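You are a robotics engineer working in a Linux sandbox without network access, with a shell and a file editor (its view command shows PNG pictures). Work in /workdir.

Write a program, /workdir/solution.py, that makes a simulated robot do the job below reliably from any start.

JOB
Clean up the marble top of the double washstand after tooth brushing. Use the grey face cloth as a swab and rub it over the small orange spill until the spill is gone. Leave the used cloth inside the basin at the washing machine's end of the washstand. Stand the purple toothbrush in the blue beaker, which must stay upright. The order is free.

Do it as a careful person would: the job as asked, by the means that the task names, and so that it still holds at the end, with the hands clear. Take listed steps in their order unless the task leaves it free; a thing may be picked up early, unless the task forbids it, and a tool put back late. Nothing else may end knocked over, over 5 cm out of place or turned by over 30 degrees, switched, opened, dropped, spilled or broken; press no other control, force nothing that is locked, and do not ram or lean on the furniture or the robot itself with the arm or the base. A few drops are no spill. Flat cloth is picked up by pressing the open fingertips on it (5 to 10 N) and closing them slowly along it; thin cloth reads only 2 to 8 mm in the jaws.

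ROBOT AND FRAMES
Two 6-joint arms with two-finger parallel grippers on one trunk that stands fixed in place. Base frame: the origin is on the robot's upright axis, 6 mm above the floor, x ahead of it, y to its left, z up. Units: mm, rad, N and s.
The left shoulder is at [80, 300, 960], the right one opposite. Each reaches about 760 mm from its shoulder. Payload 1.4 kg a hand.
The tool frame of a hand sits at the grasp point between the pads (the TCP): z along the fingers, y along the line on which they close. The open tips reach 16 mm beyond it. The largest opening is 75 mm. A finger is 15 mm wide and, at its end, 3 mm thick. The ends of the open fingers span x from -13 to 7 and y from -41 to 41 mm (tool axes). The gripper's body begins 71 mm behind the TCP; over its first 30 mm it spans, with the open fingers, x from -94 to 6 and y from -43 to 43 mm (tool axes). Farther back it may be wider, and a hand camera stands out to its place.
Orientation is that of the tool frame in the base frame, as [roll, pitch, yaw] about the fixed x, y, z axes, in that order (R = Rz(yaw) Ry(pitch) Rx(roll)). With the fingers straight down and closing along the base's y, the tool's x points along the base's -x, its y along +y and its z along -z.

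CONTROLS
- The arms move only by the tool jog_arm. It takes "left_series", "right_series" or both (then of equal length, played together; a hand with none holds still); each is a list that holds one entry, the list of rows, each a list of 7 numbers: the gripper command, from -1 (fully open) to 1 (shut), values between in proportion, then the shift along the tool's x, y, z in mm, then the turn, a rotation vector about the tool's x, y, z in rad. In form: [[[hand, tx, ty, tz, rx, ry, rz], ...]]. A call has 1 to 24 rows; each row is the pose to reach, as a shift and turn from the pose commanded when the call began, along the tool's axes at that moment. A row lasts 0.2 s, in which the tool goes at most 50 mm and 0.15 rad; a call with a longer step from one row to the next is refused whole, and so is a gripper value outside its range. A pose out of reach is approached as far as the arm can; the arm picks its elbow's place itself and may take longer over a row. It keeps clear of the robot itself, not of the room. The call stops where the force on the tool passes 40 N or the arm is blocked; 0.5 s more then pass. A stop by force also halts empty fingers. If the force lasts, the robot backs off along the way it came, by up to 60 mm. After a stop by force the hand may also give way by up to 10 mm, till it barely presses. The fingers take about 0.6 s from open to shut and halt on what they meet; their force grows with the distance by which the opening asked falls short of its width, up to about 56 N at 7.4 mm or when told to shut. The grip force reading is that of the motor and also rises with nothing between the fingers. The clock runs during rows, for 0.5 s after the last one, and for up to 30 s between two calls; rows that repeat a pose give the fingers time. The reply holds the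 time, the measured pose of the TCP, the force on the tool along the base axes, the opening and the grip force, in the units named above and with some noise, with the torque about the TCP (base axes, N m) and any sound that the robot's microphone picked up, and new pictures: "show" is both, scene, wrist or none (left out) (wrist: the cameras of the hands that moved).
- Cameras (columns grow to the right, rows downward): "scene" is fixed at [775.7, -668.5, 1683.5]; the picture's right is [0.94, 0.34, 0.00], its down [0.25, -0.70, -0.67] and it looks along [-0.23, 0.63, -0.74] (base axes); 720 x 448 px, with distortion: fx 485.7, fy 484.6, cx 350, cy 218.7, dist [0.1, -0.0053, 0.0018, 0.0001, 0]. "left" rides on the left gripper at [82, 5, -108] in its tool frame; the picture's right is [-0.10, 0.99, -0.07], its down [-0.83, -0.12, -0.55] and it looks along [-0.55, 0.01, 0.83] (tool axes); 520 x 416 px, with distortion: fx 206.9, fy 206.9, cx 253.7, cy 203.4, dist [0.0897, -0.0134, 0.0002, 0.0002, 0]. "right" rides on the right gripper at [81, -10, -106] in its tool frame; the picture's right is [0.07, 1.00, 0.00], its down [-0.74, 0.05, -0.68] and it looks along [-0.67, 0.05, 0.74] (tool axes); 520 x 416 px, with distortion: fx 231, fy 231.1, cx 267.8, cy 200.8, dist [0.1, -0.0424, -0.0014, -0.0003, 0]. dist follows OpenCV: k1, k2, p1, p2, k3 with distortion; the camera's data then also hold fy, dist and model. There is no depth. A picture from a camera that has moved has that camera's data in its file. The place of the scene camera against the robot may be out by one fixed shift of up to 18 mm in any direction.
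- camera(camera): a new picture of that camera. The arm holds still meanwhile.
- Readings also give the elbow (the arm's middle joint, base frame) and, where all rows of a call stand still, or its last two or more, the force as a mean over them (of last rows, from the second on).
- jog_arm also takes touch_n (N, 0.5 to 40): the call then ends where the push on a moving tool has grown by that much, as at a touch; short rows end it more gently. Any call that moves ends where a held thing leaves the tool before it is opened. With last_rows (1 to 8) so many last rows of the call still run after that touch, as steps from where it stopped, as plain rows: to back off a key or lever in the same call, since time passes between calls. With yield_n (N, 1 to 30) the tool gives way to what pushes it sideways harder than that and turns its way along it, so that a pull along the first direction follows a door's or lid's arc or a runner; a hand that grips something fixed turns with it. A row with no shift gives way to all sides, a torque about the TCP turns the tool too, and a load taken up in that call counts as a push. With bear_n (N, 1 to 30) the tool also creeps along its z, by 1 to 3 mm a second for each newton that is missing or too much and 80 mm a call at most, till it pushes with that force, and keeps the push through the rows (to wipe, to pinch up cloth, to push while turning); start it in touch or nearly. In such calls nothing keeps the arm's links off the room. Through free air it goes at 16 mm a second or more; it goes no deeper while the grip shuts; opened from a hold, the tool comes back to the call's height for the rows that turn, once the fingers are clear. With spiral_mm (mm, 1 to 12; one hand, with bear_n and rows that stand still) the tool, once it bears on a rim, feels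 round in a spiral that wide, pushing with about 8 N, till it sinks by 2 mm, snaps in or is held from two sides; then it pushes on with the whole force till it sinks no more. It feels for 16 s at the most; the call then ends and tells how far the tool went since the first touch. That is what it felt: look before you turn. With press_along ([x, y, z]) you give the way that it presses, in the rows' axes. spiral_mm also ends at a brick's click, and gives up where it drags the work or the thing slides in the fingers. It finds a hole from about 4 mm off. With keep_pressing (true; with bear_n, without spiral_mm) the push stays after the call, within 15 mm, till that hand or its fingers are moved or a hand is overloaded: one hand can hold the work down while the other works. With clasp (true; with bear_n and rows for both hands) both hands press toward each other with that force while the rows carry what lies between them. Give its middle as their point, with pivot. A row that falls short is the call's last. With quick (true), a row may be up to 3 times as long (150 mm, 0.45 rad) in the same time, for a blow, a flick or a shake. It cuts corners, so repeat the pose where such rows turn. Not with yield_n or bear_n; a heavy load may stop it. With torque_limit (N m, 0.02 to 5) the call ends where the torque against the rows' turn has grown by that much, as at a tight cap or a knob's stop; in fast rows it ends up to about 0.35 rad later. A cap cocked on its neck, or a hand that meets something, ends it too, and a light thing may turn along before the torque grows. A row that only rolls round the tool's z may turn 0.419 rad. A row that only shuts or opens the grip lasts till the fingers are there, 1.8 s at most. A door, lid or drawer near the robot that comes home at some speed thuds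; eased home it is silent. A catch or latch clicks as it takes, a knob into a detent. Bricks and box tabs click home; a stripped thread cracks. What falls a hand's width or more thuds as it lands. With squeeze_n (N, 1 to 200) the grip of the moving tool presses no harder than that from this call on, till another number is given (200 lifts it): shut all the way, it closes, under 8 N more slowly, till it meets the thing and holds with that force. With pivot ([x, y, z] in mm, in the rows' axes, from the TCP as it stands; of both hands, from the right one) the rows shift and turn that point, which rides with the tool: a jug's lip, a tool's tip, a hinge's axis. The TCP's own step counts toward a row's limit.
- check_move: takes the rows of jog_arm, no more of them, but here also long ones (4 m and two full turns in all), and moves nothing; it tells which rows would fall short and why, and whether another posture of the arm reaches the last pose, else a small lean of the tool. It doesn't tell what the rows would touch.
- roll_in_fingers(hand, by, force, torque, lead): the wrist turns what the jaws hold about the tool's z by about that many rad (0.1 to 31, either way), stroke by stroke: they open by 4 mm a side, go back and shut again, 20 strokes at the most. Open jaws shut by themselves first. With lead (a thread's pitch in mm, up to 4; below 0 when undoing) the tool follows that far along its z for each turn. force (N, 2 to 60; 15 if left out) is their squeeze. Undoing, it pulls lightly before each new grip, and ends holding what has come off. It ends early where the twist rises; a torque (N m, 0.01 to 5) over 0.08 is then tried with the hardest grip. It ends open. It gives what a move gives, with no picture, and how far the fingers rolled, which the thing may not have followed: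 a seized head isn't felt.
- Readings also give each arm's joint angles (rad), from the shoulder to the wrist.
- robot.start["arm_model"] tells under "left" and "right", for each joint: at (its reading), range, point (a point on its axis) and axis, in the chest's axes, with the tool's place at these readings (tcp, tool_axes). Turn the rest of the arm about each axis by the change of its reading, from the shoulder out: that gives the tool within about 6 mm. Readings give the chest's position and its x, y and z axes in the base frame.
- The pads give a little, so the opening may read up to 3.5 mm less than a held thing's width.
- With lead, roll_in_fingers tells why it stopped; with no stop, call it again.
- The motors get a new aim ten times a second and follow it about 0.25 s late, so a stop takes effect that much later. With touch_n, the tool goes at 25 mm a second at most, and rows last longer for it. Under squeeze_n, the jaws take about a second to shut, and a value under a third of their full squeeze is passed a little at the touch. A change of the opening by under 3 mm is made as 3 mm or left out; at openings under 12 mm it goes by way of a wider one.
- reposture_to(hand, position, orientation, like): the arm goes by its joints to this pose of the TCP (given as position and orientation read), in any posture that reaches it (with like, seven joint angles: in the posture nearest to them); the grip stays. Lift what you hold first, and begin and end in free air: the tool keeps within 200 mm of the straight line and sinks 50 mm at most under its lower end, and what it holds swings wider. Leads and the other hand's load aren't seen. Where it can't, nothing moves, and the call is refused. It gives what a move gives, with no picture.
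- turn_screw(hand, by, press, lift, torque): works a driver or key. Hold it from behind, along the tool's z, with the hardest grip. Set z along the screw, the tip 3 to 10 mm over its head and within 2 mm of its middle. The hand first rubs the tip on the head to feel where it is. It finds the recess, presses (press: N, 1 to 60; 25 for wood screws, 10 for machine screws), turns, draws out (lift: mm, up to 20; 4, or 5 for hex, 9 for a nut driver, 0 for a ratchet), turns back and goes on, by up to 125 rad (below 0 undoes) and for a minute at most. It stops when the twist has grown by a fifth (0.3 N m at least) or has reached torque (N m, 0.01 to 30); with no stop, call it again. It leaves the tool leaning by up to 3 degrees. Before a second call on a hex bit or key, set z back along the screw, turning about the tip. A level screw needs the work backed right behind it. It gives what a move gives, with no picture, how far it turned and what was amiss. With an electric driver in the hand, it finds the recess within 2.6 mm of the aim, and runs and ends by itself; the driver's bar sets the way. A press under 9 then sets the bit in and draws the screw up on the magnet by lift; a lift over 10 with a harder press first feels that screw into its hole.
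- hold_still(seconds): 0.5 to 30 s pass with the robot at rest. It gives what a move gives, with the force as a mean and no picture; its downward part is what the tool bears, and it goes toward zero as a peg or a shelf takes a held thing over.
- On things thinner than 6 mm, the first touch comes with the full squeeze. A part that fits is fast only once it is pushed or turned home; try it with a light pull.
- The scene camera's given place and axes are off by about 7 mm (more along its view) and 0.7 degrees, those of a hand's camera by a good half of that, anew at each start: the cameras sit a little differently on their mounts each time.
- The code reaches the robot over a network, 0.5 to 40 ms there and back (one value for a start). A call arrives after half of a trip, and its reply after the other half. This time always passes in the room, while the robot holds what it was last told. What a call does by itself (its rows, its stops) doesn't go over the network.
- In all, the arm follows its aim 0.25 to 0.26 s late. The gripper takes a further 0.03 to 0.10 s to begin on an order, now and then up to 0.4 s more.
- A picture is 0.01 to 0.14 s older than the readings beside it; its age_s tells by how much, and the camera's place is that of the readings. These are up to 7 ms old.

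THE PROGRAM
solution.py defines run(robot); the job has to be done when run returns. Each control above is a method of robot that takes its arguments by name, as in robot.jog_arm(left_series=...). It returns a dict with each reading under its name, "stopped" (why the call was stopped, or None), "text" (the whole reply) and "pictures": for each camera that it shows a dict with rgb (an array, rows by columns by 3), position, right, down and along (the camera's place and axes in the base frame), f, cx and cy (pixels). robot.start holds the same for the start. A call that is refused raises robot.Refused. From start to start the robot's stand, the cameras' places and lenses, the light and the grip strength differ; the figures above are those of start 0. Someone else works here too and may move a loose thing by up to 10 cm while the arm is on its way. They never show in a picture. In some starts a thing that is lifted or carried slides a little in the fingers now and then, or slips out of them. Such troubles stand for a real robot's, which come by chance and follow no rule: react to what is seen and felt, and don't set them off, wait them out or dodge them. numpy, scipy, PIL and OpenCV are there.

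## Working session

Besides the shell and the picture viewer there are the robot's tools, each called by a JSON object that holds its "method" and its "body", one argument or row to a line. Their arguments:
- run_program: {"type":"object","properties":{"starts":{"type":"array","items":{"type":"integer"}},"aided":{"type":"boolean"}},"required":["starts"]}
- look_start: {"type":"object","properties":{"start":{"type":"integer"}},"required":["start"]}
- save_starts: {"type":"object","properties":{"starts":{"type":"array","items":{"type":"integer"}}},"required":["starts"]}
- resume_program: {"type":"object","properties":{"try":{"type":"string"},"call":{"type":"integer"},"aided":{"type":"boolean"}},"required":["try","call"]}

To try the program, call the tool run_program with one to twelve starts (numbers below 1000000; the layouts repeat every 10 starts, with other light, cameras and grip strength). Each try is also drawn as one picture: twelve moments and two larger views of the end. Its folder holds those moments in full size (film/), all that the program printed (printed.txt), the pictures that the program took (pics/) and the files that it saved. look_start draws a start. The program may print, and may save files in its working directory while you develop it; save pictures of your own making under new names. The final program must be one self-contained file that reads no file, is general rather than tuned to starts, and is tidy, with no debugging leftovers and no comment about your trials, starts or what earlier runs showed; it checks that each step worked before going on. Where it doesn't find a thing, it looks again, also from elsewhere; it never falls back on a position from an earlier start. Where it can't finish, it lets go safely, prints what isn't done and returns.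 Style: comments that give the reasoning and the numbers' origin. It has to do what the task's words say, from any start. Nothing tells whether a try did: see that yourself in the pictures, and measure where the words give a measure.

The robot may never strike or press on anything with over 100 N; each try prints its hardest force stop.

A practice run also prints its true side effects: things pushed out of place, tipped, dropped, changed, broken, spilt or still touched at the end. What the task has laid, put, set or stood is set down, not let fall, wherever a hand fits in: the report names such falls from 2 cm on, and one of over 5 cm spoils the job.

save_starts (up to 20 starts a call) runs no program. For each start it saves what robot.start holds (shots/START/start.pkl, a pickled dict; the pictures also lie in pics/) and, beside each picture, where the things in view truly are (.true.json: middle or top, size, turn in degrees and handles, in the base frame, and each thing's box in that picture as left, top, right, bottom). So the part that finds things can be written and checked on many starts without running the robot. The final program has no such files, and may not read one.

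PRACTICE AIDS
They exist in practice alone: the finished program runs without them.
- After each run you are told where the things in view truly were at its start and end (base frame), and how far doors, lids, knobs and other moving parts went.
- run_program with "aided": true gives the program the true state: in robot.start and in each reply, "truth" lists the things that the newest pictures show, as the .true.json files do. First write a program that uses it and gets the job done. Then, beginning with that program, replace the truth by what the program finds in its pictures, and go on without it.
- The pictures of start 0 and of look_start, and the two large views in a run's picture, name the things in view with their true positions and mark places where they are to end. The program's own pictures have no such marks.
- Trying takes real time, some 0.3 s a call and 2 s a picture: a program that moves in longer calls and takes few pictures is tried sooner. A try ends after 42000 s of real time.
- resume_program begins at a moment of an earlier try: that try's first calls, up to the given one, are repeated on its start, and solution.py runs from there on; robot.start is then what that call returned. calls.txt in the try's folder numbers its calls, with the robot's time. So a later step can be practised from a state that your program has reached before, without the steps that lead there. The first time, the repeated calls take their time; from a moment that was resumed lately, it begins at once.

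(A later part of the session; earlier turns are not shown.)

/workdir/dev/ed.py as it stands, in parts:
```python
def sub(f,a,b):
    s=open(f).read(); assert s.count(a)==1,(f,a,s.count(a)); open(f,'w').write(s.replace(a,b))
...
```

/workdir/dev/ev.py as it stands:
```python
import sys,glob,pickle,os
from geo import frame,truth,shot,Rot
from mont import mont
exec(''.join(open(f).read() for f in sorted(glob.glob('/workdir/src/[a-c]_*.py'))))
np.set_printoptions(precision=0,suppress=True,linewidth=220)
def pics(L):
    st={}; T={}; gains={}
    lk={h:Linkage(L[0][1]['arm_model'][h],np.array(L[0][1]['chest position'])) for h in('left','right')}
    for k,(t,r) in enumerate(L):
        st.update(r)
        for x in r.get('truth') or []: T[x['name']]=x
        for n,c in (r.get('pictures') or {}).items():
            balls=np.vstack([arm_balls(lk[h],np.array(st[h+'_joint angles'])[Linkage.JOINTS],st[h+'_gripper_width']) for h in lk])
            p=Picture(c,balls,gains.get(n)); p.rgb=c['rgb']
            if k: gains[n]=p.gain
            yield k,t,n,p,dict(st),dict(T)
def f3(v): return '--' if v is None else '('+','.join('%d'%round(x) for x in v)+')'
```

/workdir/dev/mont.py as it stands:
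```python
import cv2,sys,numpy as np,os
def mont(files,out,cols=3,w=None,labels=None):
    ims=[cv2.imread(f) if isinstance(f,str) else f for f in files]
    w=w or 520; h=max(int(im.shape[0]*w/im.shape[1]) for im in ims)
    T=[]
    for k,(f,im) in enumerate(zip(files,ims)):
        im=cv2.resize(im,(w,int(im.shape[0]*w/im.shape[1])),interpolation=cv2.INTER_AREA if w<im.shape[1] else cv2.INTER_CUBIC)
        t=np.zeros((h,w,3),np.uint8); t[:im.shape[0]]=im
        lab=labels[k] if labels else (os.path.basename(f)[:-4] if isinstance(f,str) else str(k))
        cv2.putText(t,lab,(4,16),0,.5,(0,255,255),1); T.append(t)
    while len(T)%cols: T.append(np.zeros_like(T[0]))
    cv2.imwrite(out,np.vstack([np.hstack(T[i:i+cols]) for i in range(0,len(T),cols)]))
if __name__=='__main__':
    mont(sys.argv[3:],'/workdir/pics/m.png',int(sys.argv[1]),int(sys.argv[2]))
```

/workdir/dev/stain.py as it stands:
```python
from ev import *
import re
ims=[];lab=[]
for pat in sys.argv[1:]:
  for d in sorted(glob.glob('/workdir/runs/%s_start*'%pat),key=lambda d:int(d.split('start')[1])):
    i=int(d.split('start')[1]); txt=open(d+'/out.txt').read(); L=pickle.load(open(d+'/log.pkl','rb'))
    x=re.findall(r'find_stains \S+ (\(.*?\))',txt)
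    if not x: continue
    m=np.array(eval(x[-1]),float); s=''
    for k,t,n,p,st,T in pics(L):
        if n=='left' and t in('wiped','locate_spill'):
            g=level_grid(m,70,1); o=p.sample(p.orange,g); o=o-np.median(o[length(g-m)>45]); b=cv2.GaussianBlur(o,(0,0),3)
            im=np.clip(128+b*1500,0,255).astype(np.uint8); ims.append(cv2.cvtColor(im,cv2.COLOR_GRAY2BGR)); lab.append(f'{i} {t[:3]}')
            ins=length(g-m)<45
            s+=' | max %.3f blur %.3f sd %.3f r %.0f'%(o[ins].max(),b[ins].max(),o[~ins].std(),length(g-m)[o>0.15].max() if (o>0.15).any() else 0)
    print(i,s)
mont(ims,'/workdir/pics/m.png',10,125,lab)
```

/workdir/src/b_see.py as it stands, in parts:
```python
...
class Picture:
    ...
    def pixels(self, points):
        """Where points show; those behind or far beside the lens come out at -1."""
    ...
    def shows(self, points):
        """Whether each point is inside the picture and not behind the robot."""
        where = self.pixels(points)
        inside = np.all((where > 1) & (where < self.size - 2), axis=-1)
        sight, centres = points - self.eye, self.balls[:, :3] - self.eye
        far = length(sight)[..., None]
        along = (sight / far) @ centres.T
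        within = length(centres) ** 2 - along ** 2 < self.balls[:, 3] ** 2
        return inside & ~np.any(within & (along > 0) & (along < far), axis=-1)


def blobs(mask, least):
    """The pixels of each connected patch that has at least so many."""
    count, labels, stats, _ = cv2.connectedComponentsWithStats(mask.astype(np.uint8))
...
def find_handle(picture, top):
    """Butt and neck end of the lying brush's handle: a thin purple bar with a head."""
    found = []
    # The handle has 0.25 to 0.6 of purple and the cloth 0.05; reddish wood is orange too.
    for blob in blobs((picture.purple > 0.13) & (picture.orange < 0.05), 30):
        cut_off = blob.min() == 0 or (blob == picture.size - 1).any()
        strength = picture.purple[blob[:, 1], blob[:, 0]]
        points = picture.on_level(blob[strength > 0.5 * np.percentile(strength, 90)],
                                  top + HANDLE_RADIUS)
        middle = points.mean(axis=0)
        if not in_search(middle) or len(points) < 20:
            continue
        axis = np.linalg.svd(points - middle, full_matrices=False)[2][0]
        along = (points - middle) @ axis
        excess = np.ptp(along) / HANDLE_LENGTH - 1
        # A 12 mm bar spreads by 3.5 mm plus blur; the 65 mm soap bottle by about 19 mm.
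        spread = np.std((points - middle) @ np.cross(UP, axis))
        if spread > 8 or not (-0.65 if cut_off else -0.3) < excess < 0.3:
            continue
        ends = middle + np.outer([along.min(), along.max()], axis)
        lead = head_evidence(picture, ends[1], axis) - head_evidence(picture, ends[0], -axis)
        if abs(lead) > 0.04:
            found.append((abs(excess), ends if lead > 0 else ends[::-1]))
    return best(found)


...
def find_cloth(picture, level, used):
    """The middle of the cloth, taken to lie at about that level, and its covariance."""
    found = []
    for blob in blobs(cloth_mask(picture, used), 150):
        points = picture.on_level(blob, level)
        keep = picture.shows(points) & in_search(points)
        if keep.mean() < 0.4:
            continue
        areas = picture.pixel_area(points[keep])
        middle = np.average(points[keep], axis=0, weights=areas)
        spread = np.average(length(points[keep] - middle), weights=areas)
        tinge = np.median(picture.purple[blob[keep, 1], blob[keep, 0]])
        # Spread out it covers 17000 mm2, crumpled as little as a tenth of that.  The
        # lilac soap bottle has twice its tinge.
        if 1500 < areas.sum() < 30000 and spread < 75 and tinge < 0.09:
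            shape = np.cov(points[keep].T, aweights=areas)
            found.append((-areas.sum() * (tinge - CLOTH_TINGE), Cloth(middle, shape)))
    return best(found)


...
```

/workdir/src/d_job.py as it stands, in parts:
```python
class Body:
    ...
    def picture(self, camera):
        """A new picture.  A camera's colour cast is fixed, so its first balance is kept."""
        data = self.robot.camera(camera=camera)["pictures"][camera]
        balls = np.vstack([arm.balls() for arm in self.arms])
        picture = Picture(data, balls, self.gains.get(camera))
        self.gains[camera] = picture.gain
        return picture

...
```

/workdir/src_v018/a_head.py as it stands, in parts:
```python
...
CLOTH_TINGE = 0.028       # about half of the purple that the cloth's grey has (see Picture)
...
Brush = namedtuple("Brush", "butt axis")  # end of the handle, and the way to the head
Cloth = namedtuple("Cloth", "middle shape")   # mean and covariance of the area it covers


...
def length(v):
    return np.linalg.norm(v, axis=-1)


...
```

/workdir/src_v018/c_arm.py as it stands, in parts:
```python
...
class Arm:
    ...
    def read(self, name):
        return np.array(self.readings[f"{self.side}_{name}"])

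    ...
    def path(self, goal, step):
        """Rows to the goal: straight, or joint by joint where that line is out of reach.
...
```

```bash
cd /workdir/dev && python3 rep.py 019 && python3 stain.py 019; cat ../runs/019_start60/out.txt | head -120
```

```text
60 arm [('l', '4.9')] looks 8 top ['860.8', '860.8'] lineup ['sr'] ['-38', '-38'] pinch [('14', '1.8')] stains ['()'] bed ['0.2 5.0'] ['Trouble: stopped in row 4 (left hand): the held thing left the tool; the commanded pose is now the measured one.', 'Trouble: the cloth did not come up with the fingers.']
60  | max 0.059 blur 0.041 sd 0.014 r 0
[0 t0] >> BrushWork.stands
[0] stands  -> False
[0 t0] >> BrushWork.stand
[0 t0] >> BrushWork.pick_up
[1] move l P(307,298,1011) -> -- e(-1,0,-1) lean 0.01 F(-3,-1,-3) w75.0
[2] move l P(280,330,1080) -> -- e(1,2,-2) lean 0.35 F(4,-2,4) w75.0
[3] move r P(400,-299,1011) -> -- e(-1,-1,-5) lean 0.07 F(-2,0,-2) w75.0
[4] move r P(280,-330,1080) -> -- e(2,0,2) lean 0.35 F(2,2,1) w75.0
[5] find_beaker pic5s 865.0 -> (731,52,974)
[6] find_brush pic6s 865.0 -> B(410,240,871)(1,-100,0)
[6 t6.6] >> BrushWork.inspect
[7] move l P(396,162,1022) -> -- e(-1,0,1) lean 0.15 F(-8,3,-5) w75.0
[8] find_brush pic8l 858.8 -> B(403,258,865)(4,-100,0)
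[8] inspect B(410,240,871)(1,-100,0) -> B(403,258,865)(4,-100,0)
[8 t8.7] >> BrushWork.plan
[8] plan B(403,258,865)(4,-100,0) l r -> l P(408,132,874)
[8 t8.7] >> BrushWork.take_neck
[9] move l P(408,132,909) -> -- e(-1,1,5) lean 0.25 F(-6,4,-1) w38.0
[10] find_brush pic10l 858.8 -> B(401,266,865)(3,-100,0)
[10 t11.5] >> BrushWork.plan
[10] plan B(401,266,865)(3,-100,0) l -> l P(405,140,874)
[11] move l P(405,140,899) -> -- e(-2,0,-5) lean 0.25 F(6,-6,1) w38.0
[12] sink l -> 5.1 0.7 e(-1,-1,-2) lean 0.25 F(3,-2,0) w38.0
[13] sink l -> 7.0 0.6 e(-2,-1,-1) lean 0.25 F(1,-2,-1) w38.0
[14] sink l -> 4.4 2.6 e(-1,-1,2) lean 0.25 F(2,-2,3) w38.0
[15] sink l -> 0.7 5.6 e(0,-1,10) lean 0.25 F(2,-3,6) w38.0
[16] find_brush pic16l 860.8 -> B(401,266,867)(4,-100,0)
[16 t16.9] >> BrushWork.plan
[16] plan B(401,266,867)(4,-100,0) l -> l P(406,140,876)
[17] grip l 0 -> -- e(3,-1,10) lean 0.25 F(-1,0,2) w4.9
[17] take_neck l P(408,132,874) -> B(401,266,867)(4,-100,0) P(406,140,876)
Trouble: stopped in row 4 (left hand): the held thing left the tool; the commanded pose is now the measured one.
[19 t21.2] >> BrushWork.stands
[20] move l P(420,141,1045) -> -- e(0,2,-6) lean 0.33 F(-2,4,-5) w0.0
[21] move l P(566,113,1082) -> -- e(-2,0,3) lean 0.80 F(-12,3,-6) w74.8
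[23] find_beaker pic22l 860.8 -> (733,80,973)
[23] find_beaker pic23s 860.8 -> (732,54,973)
[23] holds_brush pic22l (733,80,973) -> False
[23] holds_brush pic23s (732,54,973) -> False
[23] stands  -> False
[23 t26.2] >> BrushWork.stand
[23 t26.2] >> BrushWork.pick_up
[24] move l P(280,330,1080) -> -- e(4,-2,-2) lean 0.35 F(0,-1,0) w74.8
[25] find_beaker pic25s 860.8 -> (731,53,974)
[26] find_brush pic26s 860.8 -> B(414,243,867)(0,-100,0)
[26 t29.1] >> BrushWork.inspect
[27] move l P(399,165,1018) -> -- e(0,1,3) lean 0.15 F(-8,4,-4) w74.8
[28] find_brush pic28l 860.8 -> B(405,257,867)(3,-100,0)
[28] inspect B(414,243,867)(0,-100,0) -> B(405,257,867)(3,-100,0)
[28 t31.2] >> BrushWork.plan
[28] plan B(405,257,867)(3,-100,0) l r -> l P(409,131,876)
[28 t31.2] >> BrushWork.take_neck
[29] move l P(409,131,911) -> -- e(0,-1,4) lean 0.25 F(-1,1,1) w37.8
[30] find_brush pic30l 860.8 -> B(402,265,867)(3,-100,0)
[30 t34.0] >> BrushWork.plan
[30] plan B(402,265,867)(3,-100,0) l -> l P(406,139,876)
[31] move l P(406,139,901) -> -- e(-3,-2,-5) lean 0.25 F(8,-6,0) w37.8
[32] sink l -> 7.1 0.2 e(-3,-2,-4) lean 0.25 F(3,-3,-1) w37.8
[33] sink l -> 5.4 1.8 e(-2,-3,-2) lean 0.25 F(2,-2,1) w37.8
[34] sink l -> 4.0 1.7 e(-1,-4,2) lean 0.25 F(0,-1,1) w37.8
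[35] sink l -> 2.6 4.7 e(0,-4,8) lean 0.25 F(1,-3,5) w37.7
[36] find_brush pic36l 860.8 -> B(402,266,867)(3,-100,0)
[36 t39.4] >> BrushWork.plan
[36] plan B(402,266,867)(3,-100,0) l -> l P(406,140,876)
[37] grip l 0 -> -- e(3,-4,8) lean 0.25 F(-2,1,4) w4.9
[37] take_neck l P(409,131,876) -> B(402,266,867)(3,-100,0) P(406,140,876)
[38] move l P(426,140,911) -> -- e(-2,-2,1) lean 0.25 F(1,0,0) w5.2
[38] pick_up  -> --
[38 t42.7] >> BrushWork.line_up
[39] move l P(534,53,1134) -> -- e(-2,3,5) lean 1.58 F(0,0,3) w5.1
[39 t46.8] >> BrushWork.views
[41] move r P(465,-87,1160) -> -- e(4,-5,4) lean 0.85 F(-6,-4,-8) w75.0
[42] views  -> spic40s rpic42r
[42] find_beaker pic40s 860.8 -> (732,54,972)
[42] find_beaker pic42r 860.8 -> (742,101,1009)
[43] move l P(699,90,1134) -> -- e(-3,0,4) lean 1.58 F(-11,3,-3) w5.1
[43 t51.9] >> BrushWork.views
[45] move r P(280,-330,1080) -> -- e(7,2,4) lean 0.35 F(2,2,2) w75.0
[47] move r P(475,-69,1160) -> -- e(2,-2,3) lean 0.85 F(-6,-4,-8) w75.0
[48] views  -> spic46s rpic48r
[48 t57.1] >> BrushWork.gauge
[48] find_beaker pic46s 860.8 -> (732,54,972)
[48] find_beaker pic48r 860.8 -> (744,102,1007)
[48] gauge spic46s rpic48r -> (22,-11,47) s(732,54,972) r(744,102,1007) heldB(113,0,56)(-93,0,-38)
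[49] move l P(691,96,1124) -> -- e(-2,0,4) lean 1.43 F(-1,0,-1) w4.9
[49 t58.7] >> BrushWork.views
[51] move r P(280,-330,1080) -> -- e(5,-2,3) lean 0.35 F(3,1,3) w75.0
[53] move r P(469,-65,1174) -> -- e(2,-2,1) lean 0.85 F(-7,-4,-8) w75.0
[54] views  -> spic52s rpic54r
[54 t63.9] >> BrushWork.gauge
[54] find_beaker pic52s 860.8 -> (734,55,970)
[54] find_beaker pic54r 860.8 -> (744,103,1011)
[54] gauge spic52s rpic54r -> (1,2,27) s(734,55,970) r(744,103,1011) heldB(113,0,56)(-93,0,-38)
[54] line_up  -> s(734,55,970) r(744,103,1011)
[54 t63.9] >> BrushWork.lower
[55] move l P(699,91,993) -> -- e(1,-1,8) lean 1.43 F(1,-1,2) w4.9
[56] find_beaker pic56s 860.8 -> --
[57] find_beaker pic57r 860.8 -> (745,105,1008)
[58] move l P(700,90,1004) -> -- e(-2,0,-7) lean 1.43 F(-7,2,-1) w4.9
[59] grip l 34 -> -- e(-1,0,-5) lean 1.43 F(-2,1,-1) w34.1
[60] move l P(691,93,1041) -> -- e(-1,-1,-11) lean 1.43 F(-4,2,-2) w34.1
[61] move l P(625,115,1080) -> -- e(3,-1,-4) lean 1.43 F(6,-2,1) w34.1
[61] lower s(734,55,970) r(744,103,1011) -> --
[61] stand  -> --
[61 t72.4] >> BrushWork.stands
[62] move r P(280,-330,1080) -> -- e(5,1,3) lean 0.35 F(2,1,4) w75.0
[63] move l P(561,136,1100) -> -- e(0,1,2) lean 0.80 F(-2,1,-2) w74.8
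[65] find_beaker pic64l 860.8 -> (733,80,976)
[65] find_beaker pic65s 860.8 -> (735,56,969)
[65] holds_brush pic64l (733,80,976) -> True
[65] stands  -> True
[65 t76.7] >> ClothWork.wiped
[65] wiped  -> False
[65 t76.7] >> ClothWork.wipe
[66] move l P(280,330,1080) -> -- e(3,0,0) lean 0.35 F(-1,0,-1) w74.8
[67] find_spill pic67s 860.8 -> --
[68] move r P(349,-300,1095) -> -- e(2,-1,1) lean 0.35 F(-4,-2,-5) w75.0
[69] find_spill pic69r 860.8 -> (532,72,861)
[69 t80.7] >> ClothWork.inspect_spill
[70] move r P(280,-330,1080) -> -- e(2,-2,2) lean 0.35 F(3,0,4) w75.0
```

View /workdir/runs/019_start60/film.png

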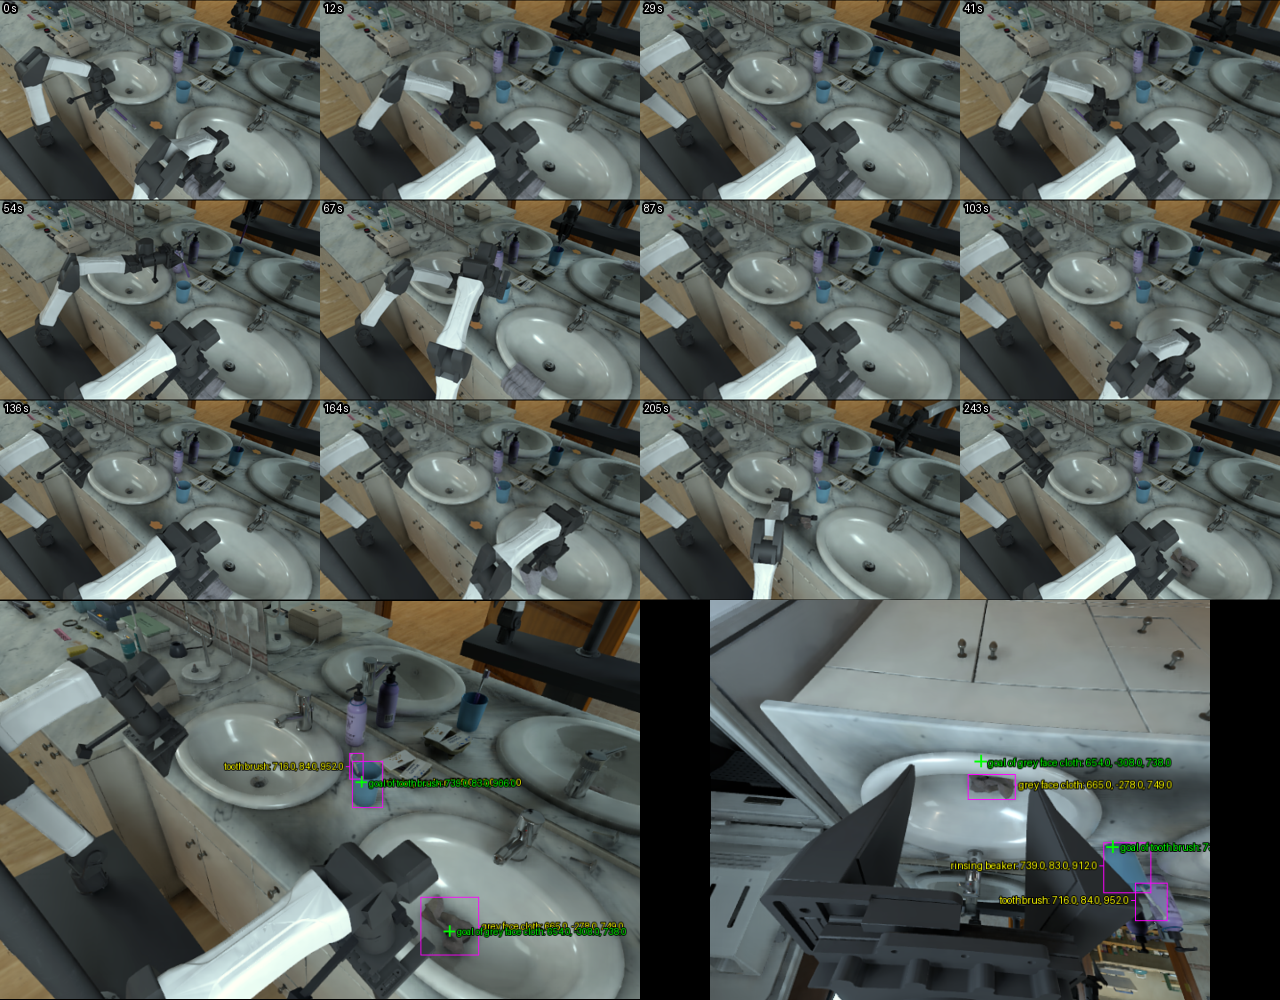

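```bash
cd /workdir && sed -n 120,300p runs/019_start60/out.txt | cut -c1-150
```

```text
[70] move r P(280,-330,1080) -> -- e(2,-2,2) lean 0.35 F(3,0,4) w75.0
[71] move l P(475,100,1030) -> -- e(-2,5,2) lean 0.35 F(-12,5,-7) w74.8
[72] find_spill pic72l 860.8 -> (505,27,861)
[72] inspect_spill (532,72,861) -> (519,49,861)
[72 t84.2] >> ClothWork.pick_up
[73] move l P(280,330,1080) -> -- e(0,1,2) lean 0.35 F(3,-1,4) w74.8
[74] find_drain pic74s 860.8 -> (670,-328,740)
[74 t86.7] >> ClothWork.inspect_drain
[75] move r P(523,-321,1022) -> -- e(1,-6,3) lean 0.35 F(-11,-1,-6) w75.0
[76] find_drain pic76r 860.8 -> (715,-304,740)
[76] inspect_drain (670,-328,740) -> (692,-316,740)
[76 t89.0] >> ClothWork.hover
[77] move r P(280,-330,1080) -> -- e(5,0,3) lean 0.35 F(3,1,4) w75.0
[78] find_cloth pic78s 871.8 False -> C(457,-372,872)
[78 t91.3] >> ClothWork.inspect_cloth
[79] move r P(445,-370,1014) -> -- e(11,1,4) lean 0.15 F(-10,3,-7) w75.0
[80] find_cloth pic80r 871.8 False -> C(461,-322,872)
[80] inspect_cloth C(457,-372,872) -> C(461,-322,872)
[81] move r P(438,-325,1007) -> -- e(12,0,-2) lean 0.10 F(-2,0,-2) w75.0
[82] move r P(439,-325,928) -> -- e(2,0,9) lean 0.00 F(1,0,2) w75.0
[83] find_cloth pic83r 871.8 False -> C(450,-320,872)
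[83] hover  -> P(428,-320,888)
[84] move r P(428,-320,908) -> -- e(1,-3,0) lean 0.00 F(9,-2,1) w75.0
[85] sink r -> 5.3 1.1 e(3,-2,2) lean 0.00 F(4,-1,0) w75.0
[86] sink r -> 5.9 1.0 e(3,-2,4) lean 0.00 F(2,0,1) w75.0
[87] sink r -> 7.8 1.2 e(2,-3,5) lean 0.00 F(3,0,0) w75.0
[88] sink r -> 7.0 1.5 e(2,-2,6) lean 0.00 F(1,-1,1) w75.0
[89] sink r -> 3.6 3.5 e(-1,-2,10) lean 0.00 F(0,0,4) w75.0
[90] sink r -> 1.0 7.2 e(-1,-2,17) lean 0.00 F(2,0,7) w74.9
[90 t103.7] >> ClothWork.gather
[91] sink r -> 0.5 12.2 e(-1,-2,25) lean 0.00 F(6,-2,12) w74.8
[92] grip r 50 -> -- e(-1,1,23) lean 0.00 F(-2,-1,9) w49.7
[93] grip r 25 -> -- e(0,2,23) lean 0.00 F(2,-1,11) w22.8
[94] grip r 0 -> -- e(0,2,23) lean 0.00 F(0,0,9) w0.0
[95] grip r 0 -> -- e(0,2,23) lean 0.00 F(-1,0,8) w0.0
[95] gather  -> --
[96] grip r 75.0 -> -- e(-1,-6,25) lean 0.00 F(-1,-1,9) w74.8
[96 t114.0] >> ClothWork.gather
[97] grip r 50 -> -- e(-1,-3,24) lean 0.00 F(1,-1,9) w50.3
[98] grip r 25 -> -- e(0,0,23) lean 0.00 F(0,-1,9) w23.1
[99] grip r 0 -> -- e(-1,0,23) lean 0.00 F(-3,0,9) w0.0
[100] grip r 0 -> -- e(-1,0,23) lean 0.00 F(-3,0,8) w0.0
[100] gather  -> --
[101] move r P(461,-320,1007) -> -- e(17,-2,6) lean 0.15 F(-1,-1,-1) w0.0
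Trouble: the cloth did not come up with the fingers.
[102 t132.1] >> ClothWork.wiped
[102] wiped  -> False
[102 t132.1] >> ClothWork.wipe
[103 t132.1] >> ClothWork.pick_up
[103 t132.1] >> ClothWork.hover
[103 t132.1] >> ClothWork.in_basin
[104] move r P(532,-312,1014) -> -- e(4,-4,3) lean 0.40 F(10,-1,5) w75.0
[105] find_cloth pic105r 754.8 False -> C(568,-361,755)
[105] in_basin  -> --
[106] move r P(280,-330,1080) -> -- e(5,-1,3) lean 0.35 F(-1,0,-1) w75.0
[107] find_cloth pic107s 871.8 False -> C(463,-384,872)
[107 t135.8] >> ClothWork.inspect_cloth
[108] move r P(444,-380,1013) -> -- e(3,2,2) lean 0.20 F(-11,2,-6) w75.0
[109] find_cloth pic109r 871.8 False -> C(458,-355,872)
[109] inspect_cloth C(463,-384,872) -> C(458,-355,872)
[110] move r P(434,-355,1007) -> -- e(7,-3,2) lean 0.10 F(2,0,1) w75.0
[111] move r P(436,-355,928) -> -- e(3,-2,6) lean 0.00 F(-3,0,0) w75.0
[112] find_cloth pic112r 871.8 False -> C(449,-352,872)
[112] hover  -> P(427,-351,888)
[113] move r P(427,-351,908) -> -- e(4,-2,-3) lean 0.00 F(11,-2,0) w75.0
[114] sink r -> 7.0 0.6 e(2,-2,-2) lean 0.00 F(6,-2,0) w75.0
[115] sink r -> 7.1 0.6 e(2,-2,-1) lean 0.00 F(3,-1,0) w75.0
[116] sink r -> 6.0 1.0 e(3,-2,1) lean 0.00 F(4,-2,0) w75.0
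[117] sink r -> 4.9 2.0 e(3,-2,4) lean 0.00 F(3,-1,2) w75.0
[118] sink r -> 2.5 5.2 e(0,-2,10) lean 0.00 F(4,-2,5) w74.9
[118 t147.0] >> ClothWork.gather
[119] sink r -> 0.9 7.9 e(0,-2,17) lean 0.00 F(4,-1,7) w74.9
[120] sink r -> 0.5 12.1 e(0,-2,24) lean 0.00 F(6,0,12) w74.8
[121] grip r 50 -> -- e(0,3,23) lean 0.00 F(3,-1,11) w48.8
[122] grip r 25 -> -- e(0,3,23) lean 0.00 F(-2,0,8) w24.6
[123] sink r -> 0.9 14.9 e(0,3,30) lean 0.00 F(4,-1,15) w24.6
[124] grip r 0 -> -- e(0,3,30) lean 0.00 F(4,0,14) w1.8
[125] grip r 0 -> -- e(0,3,30) lean 0.00 F(2,0,14) w1.8
[125] gather  -> --
[126] move r P(460,-351,1007) -> -- e(7,-1,2) lean 0.15 F(-13,1,-8) w1.8
[126] pick_up  -> --
[127] move r P(512,44,1005) -> -- e(3,-4,5) lean 0.53 F(-8,-8,-5) w1.7
[128] move r P(513,45,915) -> -- e(4,1,6) lean 0.48 F(4,4,3) w1.7
[129] sink r -> 7.3 1.9 e(3,0,7) lean 0.48 F(1,1,2) w1.7
[130] sink r -> 6.9 2.1 e(4,0,8) lean 0.48 F(2,1,1) w1.7
[131] sink r -> 6.9 1.6 e(4,0,9) lean 0.48 F(-1,-2,1) w1.7
[132] sink r -> 7.7 1.9 e(4,1,9) lean 0.48 F(1,0,2) w1.8
[133] sink r -> 3.8 3.6 e(5,1,13) lean 0.48 F(0,0,3) w1.8
[134] sink r -> 0.9 4.8 e(8,3,20) lean 0.48 F(1,0,5) w1.8
[135] sink r -> 0.2 7.3 e(13,4,28) lean 0.48 F(3,4,6) w1.8
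[140] wipe  -> --
[140 t204.5] >> ClothWork.wiped
[141] move r P(517,46,1005) -> -- e(4,-2,2) lean 0.53 F(-9,-8,-5) w1.7
[142] move r P(653,-262,1004) -> -- e(3,0,5) lean 0.62 F(-4,0,-1) w1.7
[143] move l P(475,100,1030) -> -- e(1,2,0) lean 0.35 F(-9,4,-5) w74.8
[144] find_stains pic144l (505,27,861) -> ()
[144] wiped  -> True
[144 t211.6] >> ClothWork.stowed
[144] stowed  -> False
[144 t211.6] >> ClothWork.stow
[144 t211.6] >> ClothWork.set_down
[145] move l P(280,330,1080) -> -- e(6,-1,0) lean 0.35 F(2,0,2) w74.8
[146] move r P(653,-262,1004) -> -- e(3,0,6) lean 0.62 F(-8,-1,-3) w1.7
[147] move r P(656,-261,794) -> -- e(0,-2,6) lean 0.42 F(-8,0,1) w1.7
[148] sink r -> 2.0 1.3 e(5,-1,12) lean 0.42 F(0,1,1) w1.7
[149] sink r -> 7.2 1.8 e(5,-1,13) lean 0.42 F(-1,0,1) w1.7
[150] sink r -> 8.7 1.9 e(6,-1,12) lean 0.42 F(0,1,1) w1.7
[151] sink r -> 7.7 1.9 e(6,-1,12) lean 0.42 F(0,1,2) w1.7
[152] sink r -> 6.1 2.2 e(7,-1,14) lean 0.42 F(1,1,2) w1.7
[153] sink r -> 3.4 4.0 e(9,-1,19) lean 0.42 F(-7,-1,3) w1.7
[154] sink r -> 0.2 5.0 e(12,-1,27) lean 0.42 F(-3,0,5) w1.7
[155] move r P(656,-261,748) -> -- e(12,-2,17) lean 0.42 F(4,1,3) w1.7
[156] move r P(656,-261,758) -> -- e(11,-2,9) lean 0.42 F(14,3,-1) w1.7
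[157] move r P(656,-261,768) -> -- e(5,-3,-1) lean 0.42 F(-4,0,-1) w1.7
[158] move r P(656,-261,778) -> -- e(0,-3,-9) lean 0.42 F(3,1,-2) w1.7
[159] move r P(656,-261,788) -> -- e(-1,-3,-11) lean 0.42 F(0,0,-3) w1.7
[160] move r P(656,-261,798) -> -- e(-1,-2,-12) lean 0.42 F(-3,-1,-2) w1.7
[161] move r P(656,-291,798) -> -- e(0,-1,-7) lean 0.42 F(7,1,-2) w1.7
[162] grip r 40 -> -- e(0,-1,-8) lean 0.42 F(4,0,-1) w39.8
[163] move r P(656,-292,897) -> -- e(4,-2,3) lean 0.42 F(-12,-1,-2) w39.8
[163] set_down P(656,-261,754) -> --
[163] stow  -> --
[163 t235.3] >> ClothWork.stowed
[163 t235.3] >> ClothWork.in_basin
[164] move r P(657,-294,1004) -> -- e(4,1,-9) lean 0.62 F(14,0,4) w39.8
[165] move r P(532,-312,1014) -> -- e(3,0,-4) lean 0.40 F(9,0,4) w74.8
[166] find_cloth pic166r 754.8 True -> C(698,-289,755)
[166] in_basin  -> C(698,-289,755)
[166] stowed  -> True
[167] move r P(280,-330,1080) -> -- e(6,3,2) lean 0.35 F(1,1,2) w74.8
cpu 3.445294892
```

View /workdir/pics/m.png

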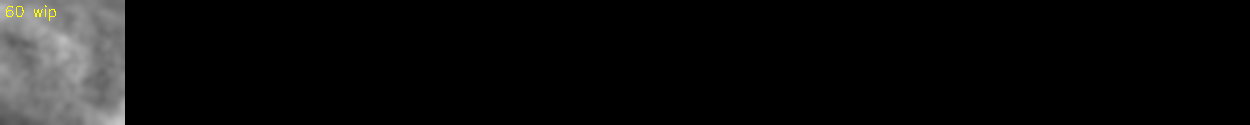

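```bash
cd /workdir/dev && cat pk.py | head -40; python3 pk.py 3 520 019_start60:105,109,166 2>&1 | tail -3; grep -h -B1 "in_basin  ->" ../runs/01[2-9]_*/out.txt | grep find_cloth | awk '{print $5,$7}' | sort | uniq -c | sort -k2 | head -80
```

```text
# usage: pk.py cols width run:call,call ...   (picture at or after each call)
from ev import *
ims=[];lab=[]
for a in sys.argv[3:]:
    run,cs=a.split(':'); L=pickle.load(open(glob.glob('/workdir/runs/%s/log.pkl'%run)[0],'rb'))
    for c in map(int,cs.split(',')):
        while not L[c][1].get('pictures'): c+=1
        for n,p in L[c][1]['pictures'].items(): ims.append(p['rgb'][...,::-1].copy()); lab.append(f'{run} {c} {n}')
mont(ims,'/workdir/pics/m.png',int(sys.argv[1]),int(sys.argv[2]),lab)
      1 False C(458,-53,767)
      1 False C(548,115,753)
      1 False C(568,-361,755)
      1 True --
      1 True C(538,-324,754)
      1 True C(561,-417,768)
      1 True C(567,-223,767)
      1 True C(571,-439,768)
      1 True C(581,-145,767)
      1 True C(582,-171,753)
      1 True C(586,-405,768)
      1 True C(593,-181,752)
      1 True C(594,-239,766)
      1 True C(597,-203,751)
      1 True C(602,-533,770)
      1 True C(610,-212,753)
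      1 True C(617,-520,769)
      1 True C(619,-266,764)
      1 True C(622,-260,764)
      1 True C(623,-235,764)
      1 True C(627,-201,764)
      1 True C(629,-205,764)
      1 True C(634,-204,764)
      1 True C(634,-251,764)
      1 True C(638,-318,756)
      1 True C(638,-350,758)
      1 True C(640,-352,757)
      1 True C(652,-183,754)
      1 True C(658,-200,764)
      1 True C(660,-221,753)
      1 True C(665,-165,754)
      1 True C(671,-194,766)
      1 True C(672,-241,755)
      1 True C(678,-216,754)
      1 True C(689,-290,755)
      1 True C(698,-289,755)
      1 True C(704,-274,753)
      1 True C(715,-242,754)
```

View /workdir/pics/m.png

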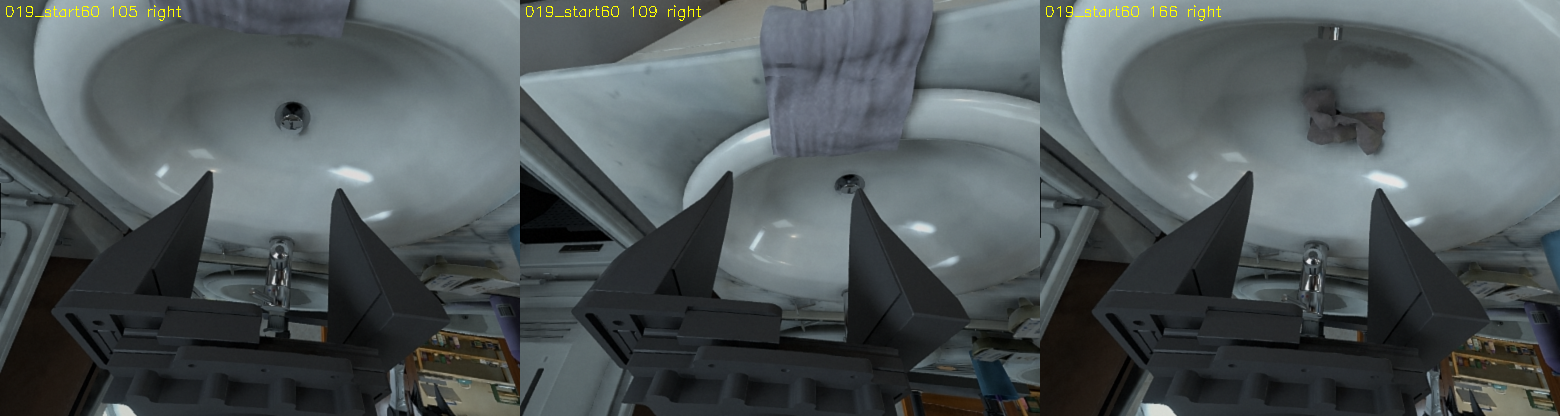

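```bash
cd /workdir/dev && cat ev.py; cat tracer.py; for d in ../runs/016_start5*; do echo -n "$d "; grep -A3 ">> ClothWork.inspect_drain" $d/out.txt | grep -E "move r|find_drain" | awk '{printf "%s %s %s | ", $4, $9, $6}'; grep "inspect_drain (" $d/out.txt | awk '{printf "%s", $5}'; grep "in_basin  ->" $d/out.txt | awk '{printf " %s", $4}'; echo; done
```

```text
import sys,glob,pickle,os
from geo import frame,truth,shot,Rot
from mont import mont
exec(''.join(open(f).read() for f in sorted(glob.glob('/workdir/src/[a-c]_*.py'))))
np.set_printoptions(precision=0,suppress=True,linewidth=220)
def pics(L):
    st={}; T={}; gains={}
    lk={h:Linkage(L[0][1]['arm_model'][h],np.array(L[0][1]['chest position'])) for h in('left','right')}
    for k,(t,r) in enumerate(L):
        st.update(r)
        for x in r.get('truth') or []: T[x['name']]=x
        for n,c in (r.get('pictures') or {}).items():
            balls=np.vstack([arm_balls(lk[h],np.array(st[h+'_joint angles'])[Linkage.JOINTS],st[h+'_gripper_width']) for h in lk])
            p=Picture(c,balls,gains.get(n)); p.rgb=c['rgb']
            if k: gains[n]=p.gain
            yield k,t,n,p,dict(st),dict(T)
def f3(v): return '--' if v is None else '('+','.join('%d'%round(x) for x in v)+')'


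# ---- dev tracing
import pickle, sys, traceback, time as _time
_run = run
def _f(v):
    if v is None: return '--'
    if isinstance(v, Pose): return 'P' + _f(v.p)
    if isinstance(v, Brush): return 'B' + _f(v.butt) + _f(100 * v.axis)
    if isinstance(v, Cloth): return 'C' + _f(v.middle)
    if isinstance(v, Arm): return v.side[0]
    if isinstance(v, Picture): return 'pic%d%s' % (v.k, v.cam[0])
    if isinstance(v, np.ndarray): return '(' + ','.join('%d' % round(x) for x in v.ravel()) + ')' if v.size <= 6 else 'n%d' % len(v) + _f(v.mean(axis=0))
    if isinstance(v, (tuple, list)): return ' '.join(_f(x) for x in v)
    if isinstance(v, dict): return ' '.join(k[0] + _f(x) for k, x in v.items())
    if isinstance(v, float): return '%.1f' % v
    if callable(v): return ''
    return str(v)
class _Proxy:
    def __init__(s, robot):
        s.r = robot; s.start = robot.start; s.Refused = robot.Refused; s.log = [('start', robot.start)]; s.tag = ['']; s.t = 0
    def __getattr__(s, n):
        f = getattr(s.r, n)
        def g(**k):
            r = f(**k); s.log.append((s.tag[-1], r)); s.t = r.get('time', s.t)
            for x in r:
                if 'sound' in x or 'heard' in x or 'reach' in x: print('  !!', len(s.log) - 1, x, r[x])
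            return r
        return g
def run(robot):
    px = _Proxy(robot); so = sys.stdout; out = open('out.txt', 'w')
    class Tee:
        def write(s, x): out.write(x); so.write(x)
        def flush(s): pass
    sys.stdout = Tee()
    def wrap(owner, name, tag=False, state=False):
        f = owner[name] if isinstance(owner, dict) else getattr(owner, name)
        def g(*a, **k):
            if tag: px.tag.append(name); print(f'[{len(px.log)-1} t{px.t}] >> {type(a[0]).__name__}.{name}', file=out)
            try: r = f(*a, **k)
            finally:
                if tag: px.tag.pop()
            extra = ' held' + _f(a[0].held) if name == 'gauge' else ''
            if state: s = a[0]; extra = f' e{_f(s.pose.p - s.aim.p)} lean {np.arccos(min(1,-s.aim.R[2,2])):.2f} F{_f(s.read("contact_force"))} w{s.opening}'
            print(f'[{len(px.log)-1}] {name} {_f(a[1:] if tag else a)} -> {_f(r)}{extra}', file=out)
            return r
        if isinstance(owner, dict): owner[name] = g
        else: setattr(owner, name, g)
    pic = Body.picture
    def picture(s, camera):
        p = pic(s, camera); p.k = len(px.log) - 1; p.cam = camera; return p
    Body.picture = picture
    G = globals()
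    for n in list(G):
        if n.startswith('find_') and n != 'find_handle' or n == 'holds_brush': wrap(G, n)
    for n in ('move', 'grip', 'sink'): wrap(Arm, n, state=True)
    for c in (BrushWork, ClothWork):
        for n in list(vars(c)):
            if callable(getattr(c, n)) and n[0] != '_' and n not in ('hanging', 'carried', 'over', 'bed', 'sight_cloth', 'pinch_pose', 'in_hand', 'floor_pose', 'waiting', 'on_top'): wrap(c, n, tag=True)
    if 'sabotage' in G: G['sabotage'](px)
    t0 = _time.process_time()
    try: _run(px)
    except Exception: print('CRASH', repr(sys.exc_info()[1])[:100]); traceback.print_exc(file=out)
    finally:
        print('cpu', _time.process_time() - t0, file=out)
        sys.stdout = so; out.close(); pickle.dump(px.log, open('log.pkl', 'wb'))
../runs/016_start50 P(529,-314,1022) 0.35 -- | 861.1  (715,-298,740) | (696,-308,740) C(672,-241,755)
../runs/016_start51 P(572,-111,1016) 0.70 -- | 872.0  -- | P(337,-300,1100) 0.40 -- | P(478,-251,1040) 0.30 -- | 872.0  (613,-229,751) | (612,-232,751) C(594,-239,766)
../runs/016_start52 P(512,-355,1023) 0.35 -- | 861.8  (658,-376,741) | (658,-374,741) C(638,-318,756)
../runs/016_start53 P(487,-442,1027) 0.40 -- | 874.0  (601,-487,753) | (620,-490,753) C(586,-405,768)
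../runs/016_start54 P(482,-234,1039) 0.30 -- | 870.5  (652,-244,749) | (632,-229,749) C(634,-204,764)
../runs/016_start55 P(529,-278,1021) 0.35 -- | 859.6  (727,-271,739) | (702,-271,739) C(715,-242,754)
../runs/016_start56 P(484,-506,1029) 0.40 -- | 876.0  (610,-583,755) | (619,-580,755) C(602,-533,770)
../runs/016_start57 P(528,-269,1011) 0.40 -- | 857.6  (646,-253,737) | (667,-256,737) C(593,-181,752)
../runs/016_start58 P(519,-263,1012) 0.40 -- | 858.7  (697,-241,738) | (688,-246,738) C(660,-221,753)
../runs/016_start59 P(533,-296,1024) 0.40 -- | 870.4  (658,-298,749) | (676,-296,749) C(622,-260,764)
```

```bash
cd /workdir && cp -r src src_v019 && cd dev && cat ed.py && python3 - <<'EOF'
from ed import *
sub(A,'''Cloth = namedtuple("Cloth", "middle shape")   # mean and covariance of the area it covers
''','''# Mean and covariance of the area that the cloth covers, and whether all of it shows.
Cloth = namedtuple("Cloth", "middle shape whole")
''')
sub(B,'''        return inside & ~np.any(within & (along > 0) & (along < far), axis=-1)
''','''        return inside & ~np.any(within & (along > 0) & (along < far), axis=-1)

    def cuts_off(self, pixels):
        return pixels.min() == 0 or (pixels == self.size - 1).any()
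''')
sub(B,'''        cut_off = blob.min() == 0 or (blob == picture.size - 1).any()
''','')
sub(B,'''(-0.65 if cut_off else -0.3)''','''(-0.65 if picture.cuts_off(blob) else -0.3)''')
sub(B,'''    """The middle of the cloth, taken to lie at about that level, and its covariance."""''','''    """The cloth, taken to lie at about that level."""''')
sub(B,'''            shape = np.cov(points[keep].T, aweights=areas)
            found.append((-areas.sum() * (tinge - CLOTH_TINGE), Cloth(middle, shape)))
''','''            cloth = Cloth(middle, np.cov(points[keep].T, aweights=areas), not picture.cuts_off(blob))
            found.append((-areas.sum() * (tinge - CLOTH_TINGE), cloth))
''')
EOF
cat > basin.py <<'EOF'
from ev import *
import re
for d in sorted(sum((glob.glob('/workdir/runs/%s_*'%a) for a in sys.argv[1:]),[])):
    if not os.path.exists(d+'/log.pkl'): continue
    L=pickle.load(open(d+'/log.pkl','rb')); txt=open(d+'/out.txt').read()
    m=re.search(r'find_drain pic\d+r \S+ -> \(([-\d,]+)\)\n\[\d+\] inspect_drain \S+ -> \(([-\d,]+)\)',txt)
    if not m: continue
    near,bl=[np.array(list(map(float,x.split(',')))) for x in m.groups()]
    calls={int(k):(float(z),u=='True') for k,z,u in re.findall(r'find_cloth pic(\d+)r (\S+) (\w+) -> \S+\n\[\d+\] in_basin',txt)}
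    o=[]
    for k,t,n,p,st,T in pics(L):
        if k in calls:
            c=find_cloth(p,*calls[k])
            o.append(f'{k}: '+('--' if c is None else f'{f3((c.middle-near)[:2])} near {length(c.middle-near):.0f} blend {length(c.middle-bl):.0f} {"" if c.whole else "CUT"}'))
    print(d[14:],' | '.join(o))
EOF
python3 basin.py 013 014 015 016 017 018 019
```

```text
def sub(f,a,b):
    s=open(f).read(); assert s.count(a)==1,(f,a,s.count(a)); open(f,'w').write(s.replace(a,b))
def between(f,a,b,new):
    s=open(f).read(); i=s.index(a); j=s.index(b,i) if b else len(s); open(f,'w').write(s[:i]+new+s[j:])
C='/workdir/src/c_arm.py'; D='/workdir/src/d_job.py'; B='/workdir/src/b_see.py'; A='/workdir/src/a_head.py'
014_start10 96: (-174,-26) near 176 blend 153 CUT | 248: (-34,82) near 91 blend 93 
015_start11 76: (-158,176) near 237 blend 226 CUT | 135: (-35,84) near 92 blend 83 
015_start12 102: -- | 168: (-12,24) near 31 blend 34 
015_start14 84: (-28,43) near 53 blend 63  | 137: (-26,39) near 49 blend 59 
015_start15 137: (-41,80) near 91 blend 86 
015_start16 
015_start17 73: (-104,371) near 385 blend 382 CUT | 145: (-42,44) near 62 blend 71 
015_start18 135: (-33,44) near 57 blend 59 
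015_start19 123: (-45,38) near 61 blend 55 
016_start50 117: (-43,57) near 73 blend 73 
016_start51 110: (-19,-10) near 26 blend 25 
016_start52 108: (-20,58) near 63 blend 61 
016_start53 110: (-15,82) near 85 blend 93 
016_start54 104: (-18,40) near 47 blend 30 
016_start55 110: (-12,29) near 35 blend 35 
016_start56 108: (-8,50) near 53 blend 52 
016_start57 115: (-53,72) near 91 blend 107 
016_start58 157: (-37,20) near 45 blend 40 
016_start59 109: (-36,38) near 55 blend 67 
017_start62 115: (-20,29) near 39 blend 38 
018_start60 110: (-26,14) near 33 blend 32 
018_start61 107: (-46,6) near 49 blend 51 
018_start63 109: (-34,73) near 82 blend 86 
018_start64 106: (-29,9) near 34 blend 22 
018_start65 107: (-11,-3) near 19 blend 17 
018_start66 145: (2,63) near 64 blend 59 
018_start67 125: (-43,53) near 70 blend 85 
018_start68 109: (-35,76) near 85 blend 74 
018_start69 111: (-27,50) near 59 blend 61 
018_start73 109: (-27,57) near 65 blend 66 
018_start77 125: (-58,88) near 107 blend 117 
018_start78 114: (-39,64) near 76 blend 79 
019_start60 105: (-147,-57) near 158 blend 132 CUT | 166: (-17,15) near 27 blend 31 
```

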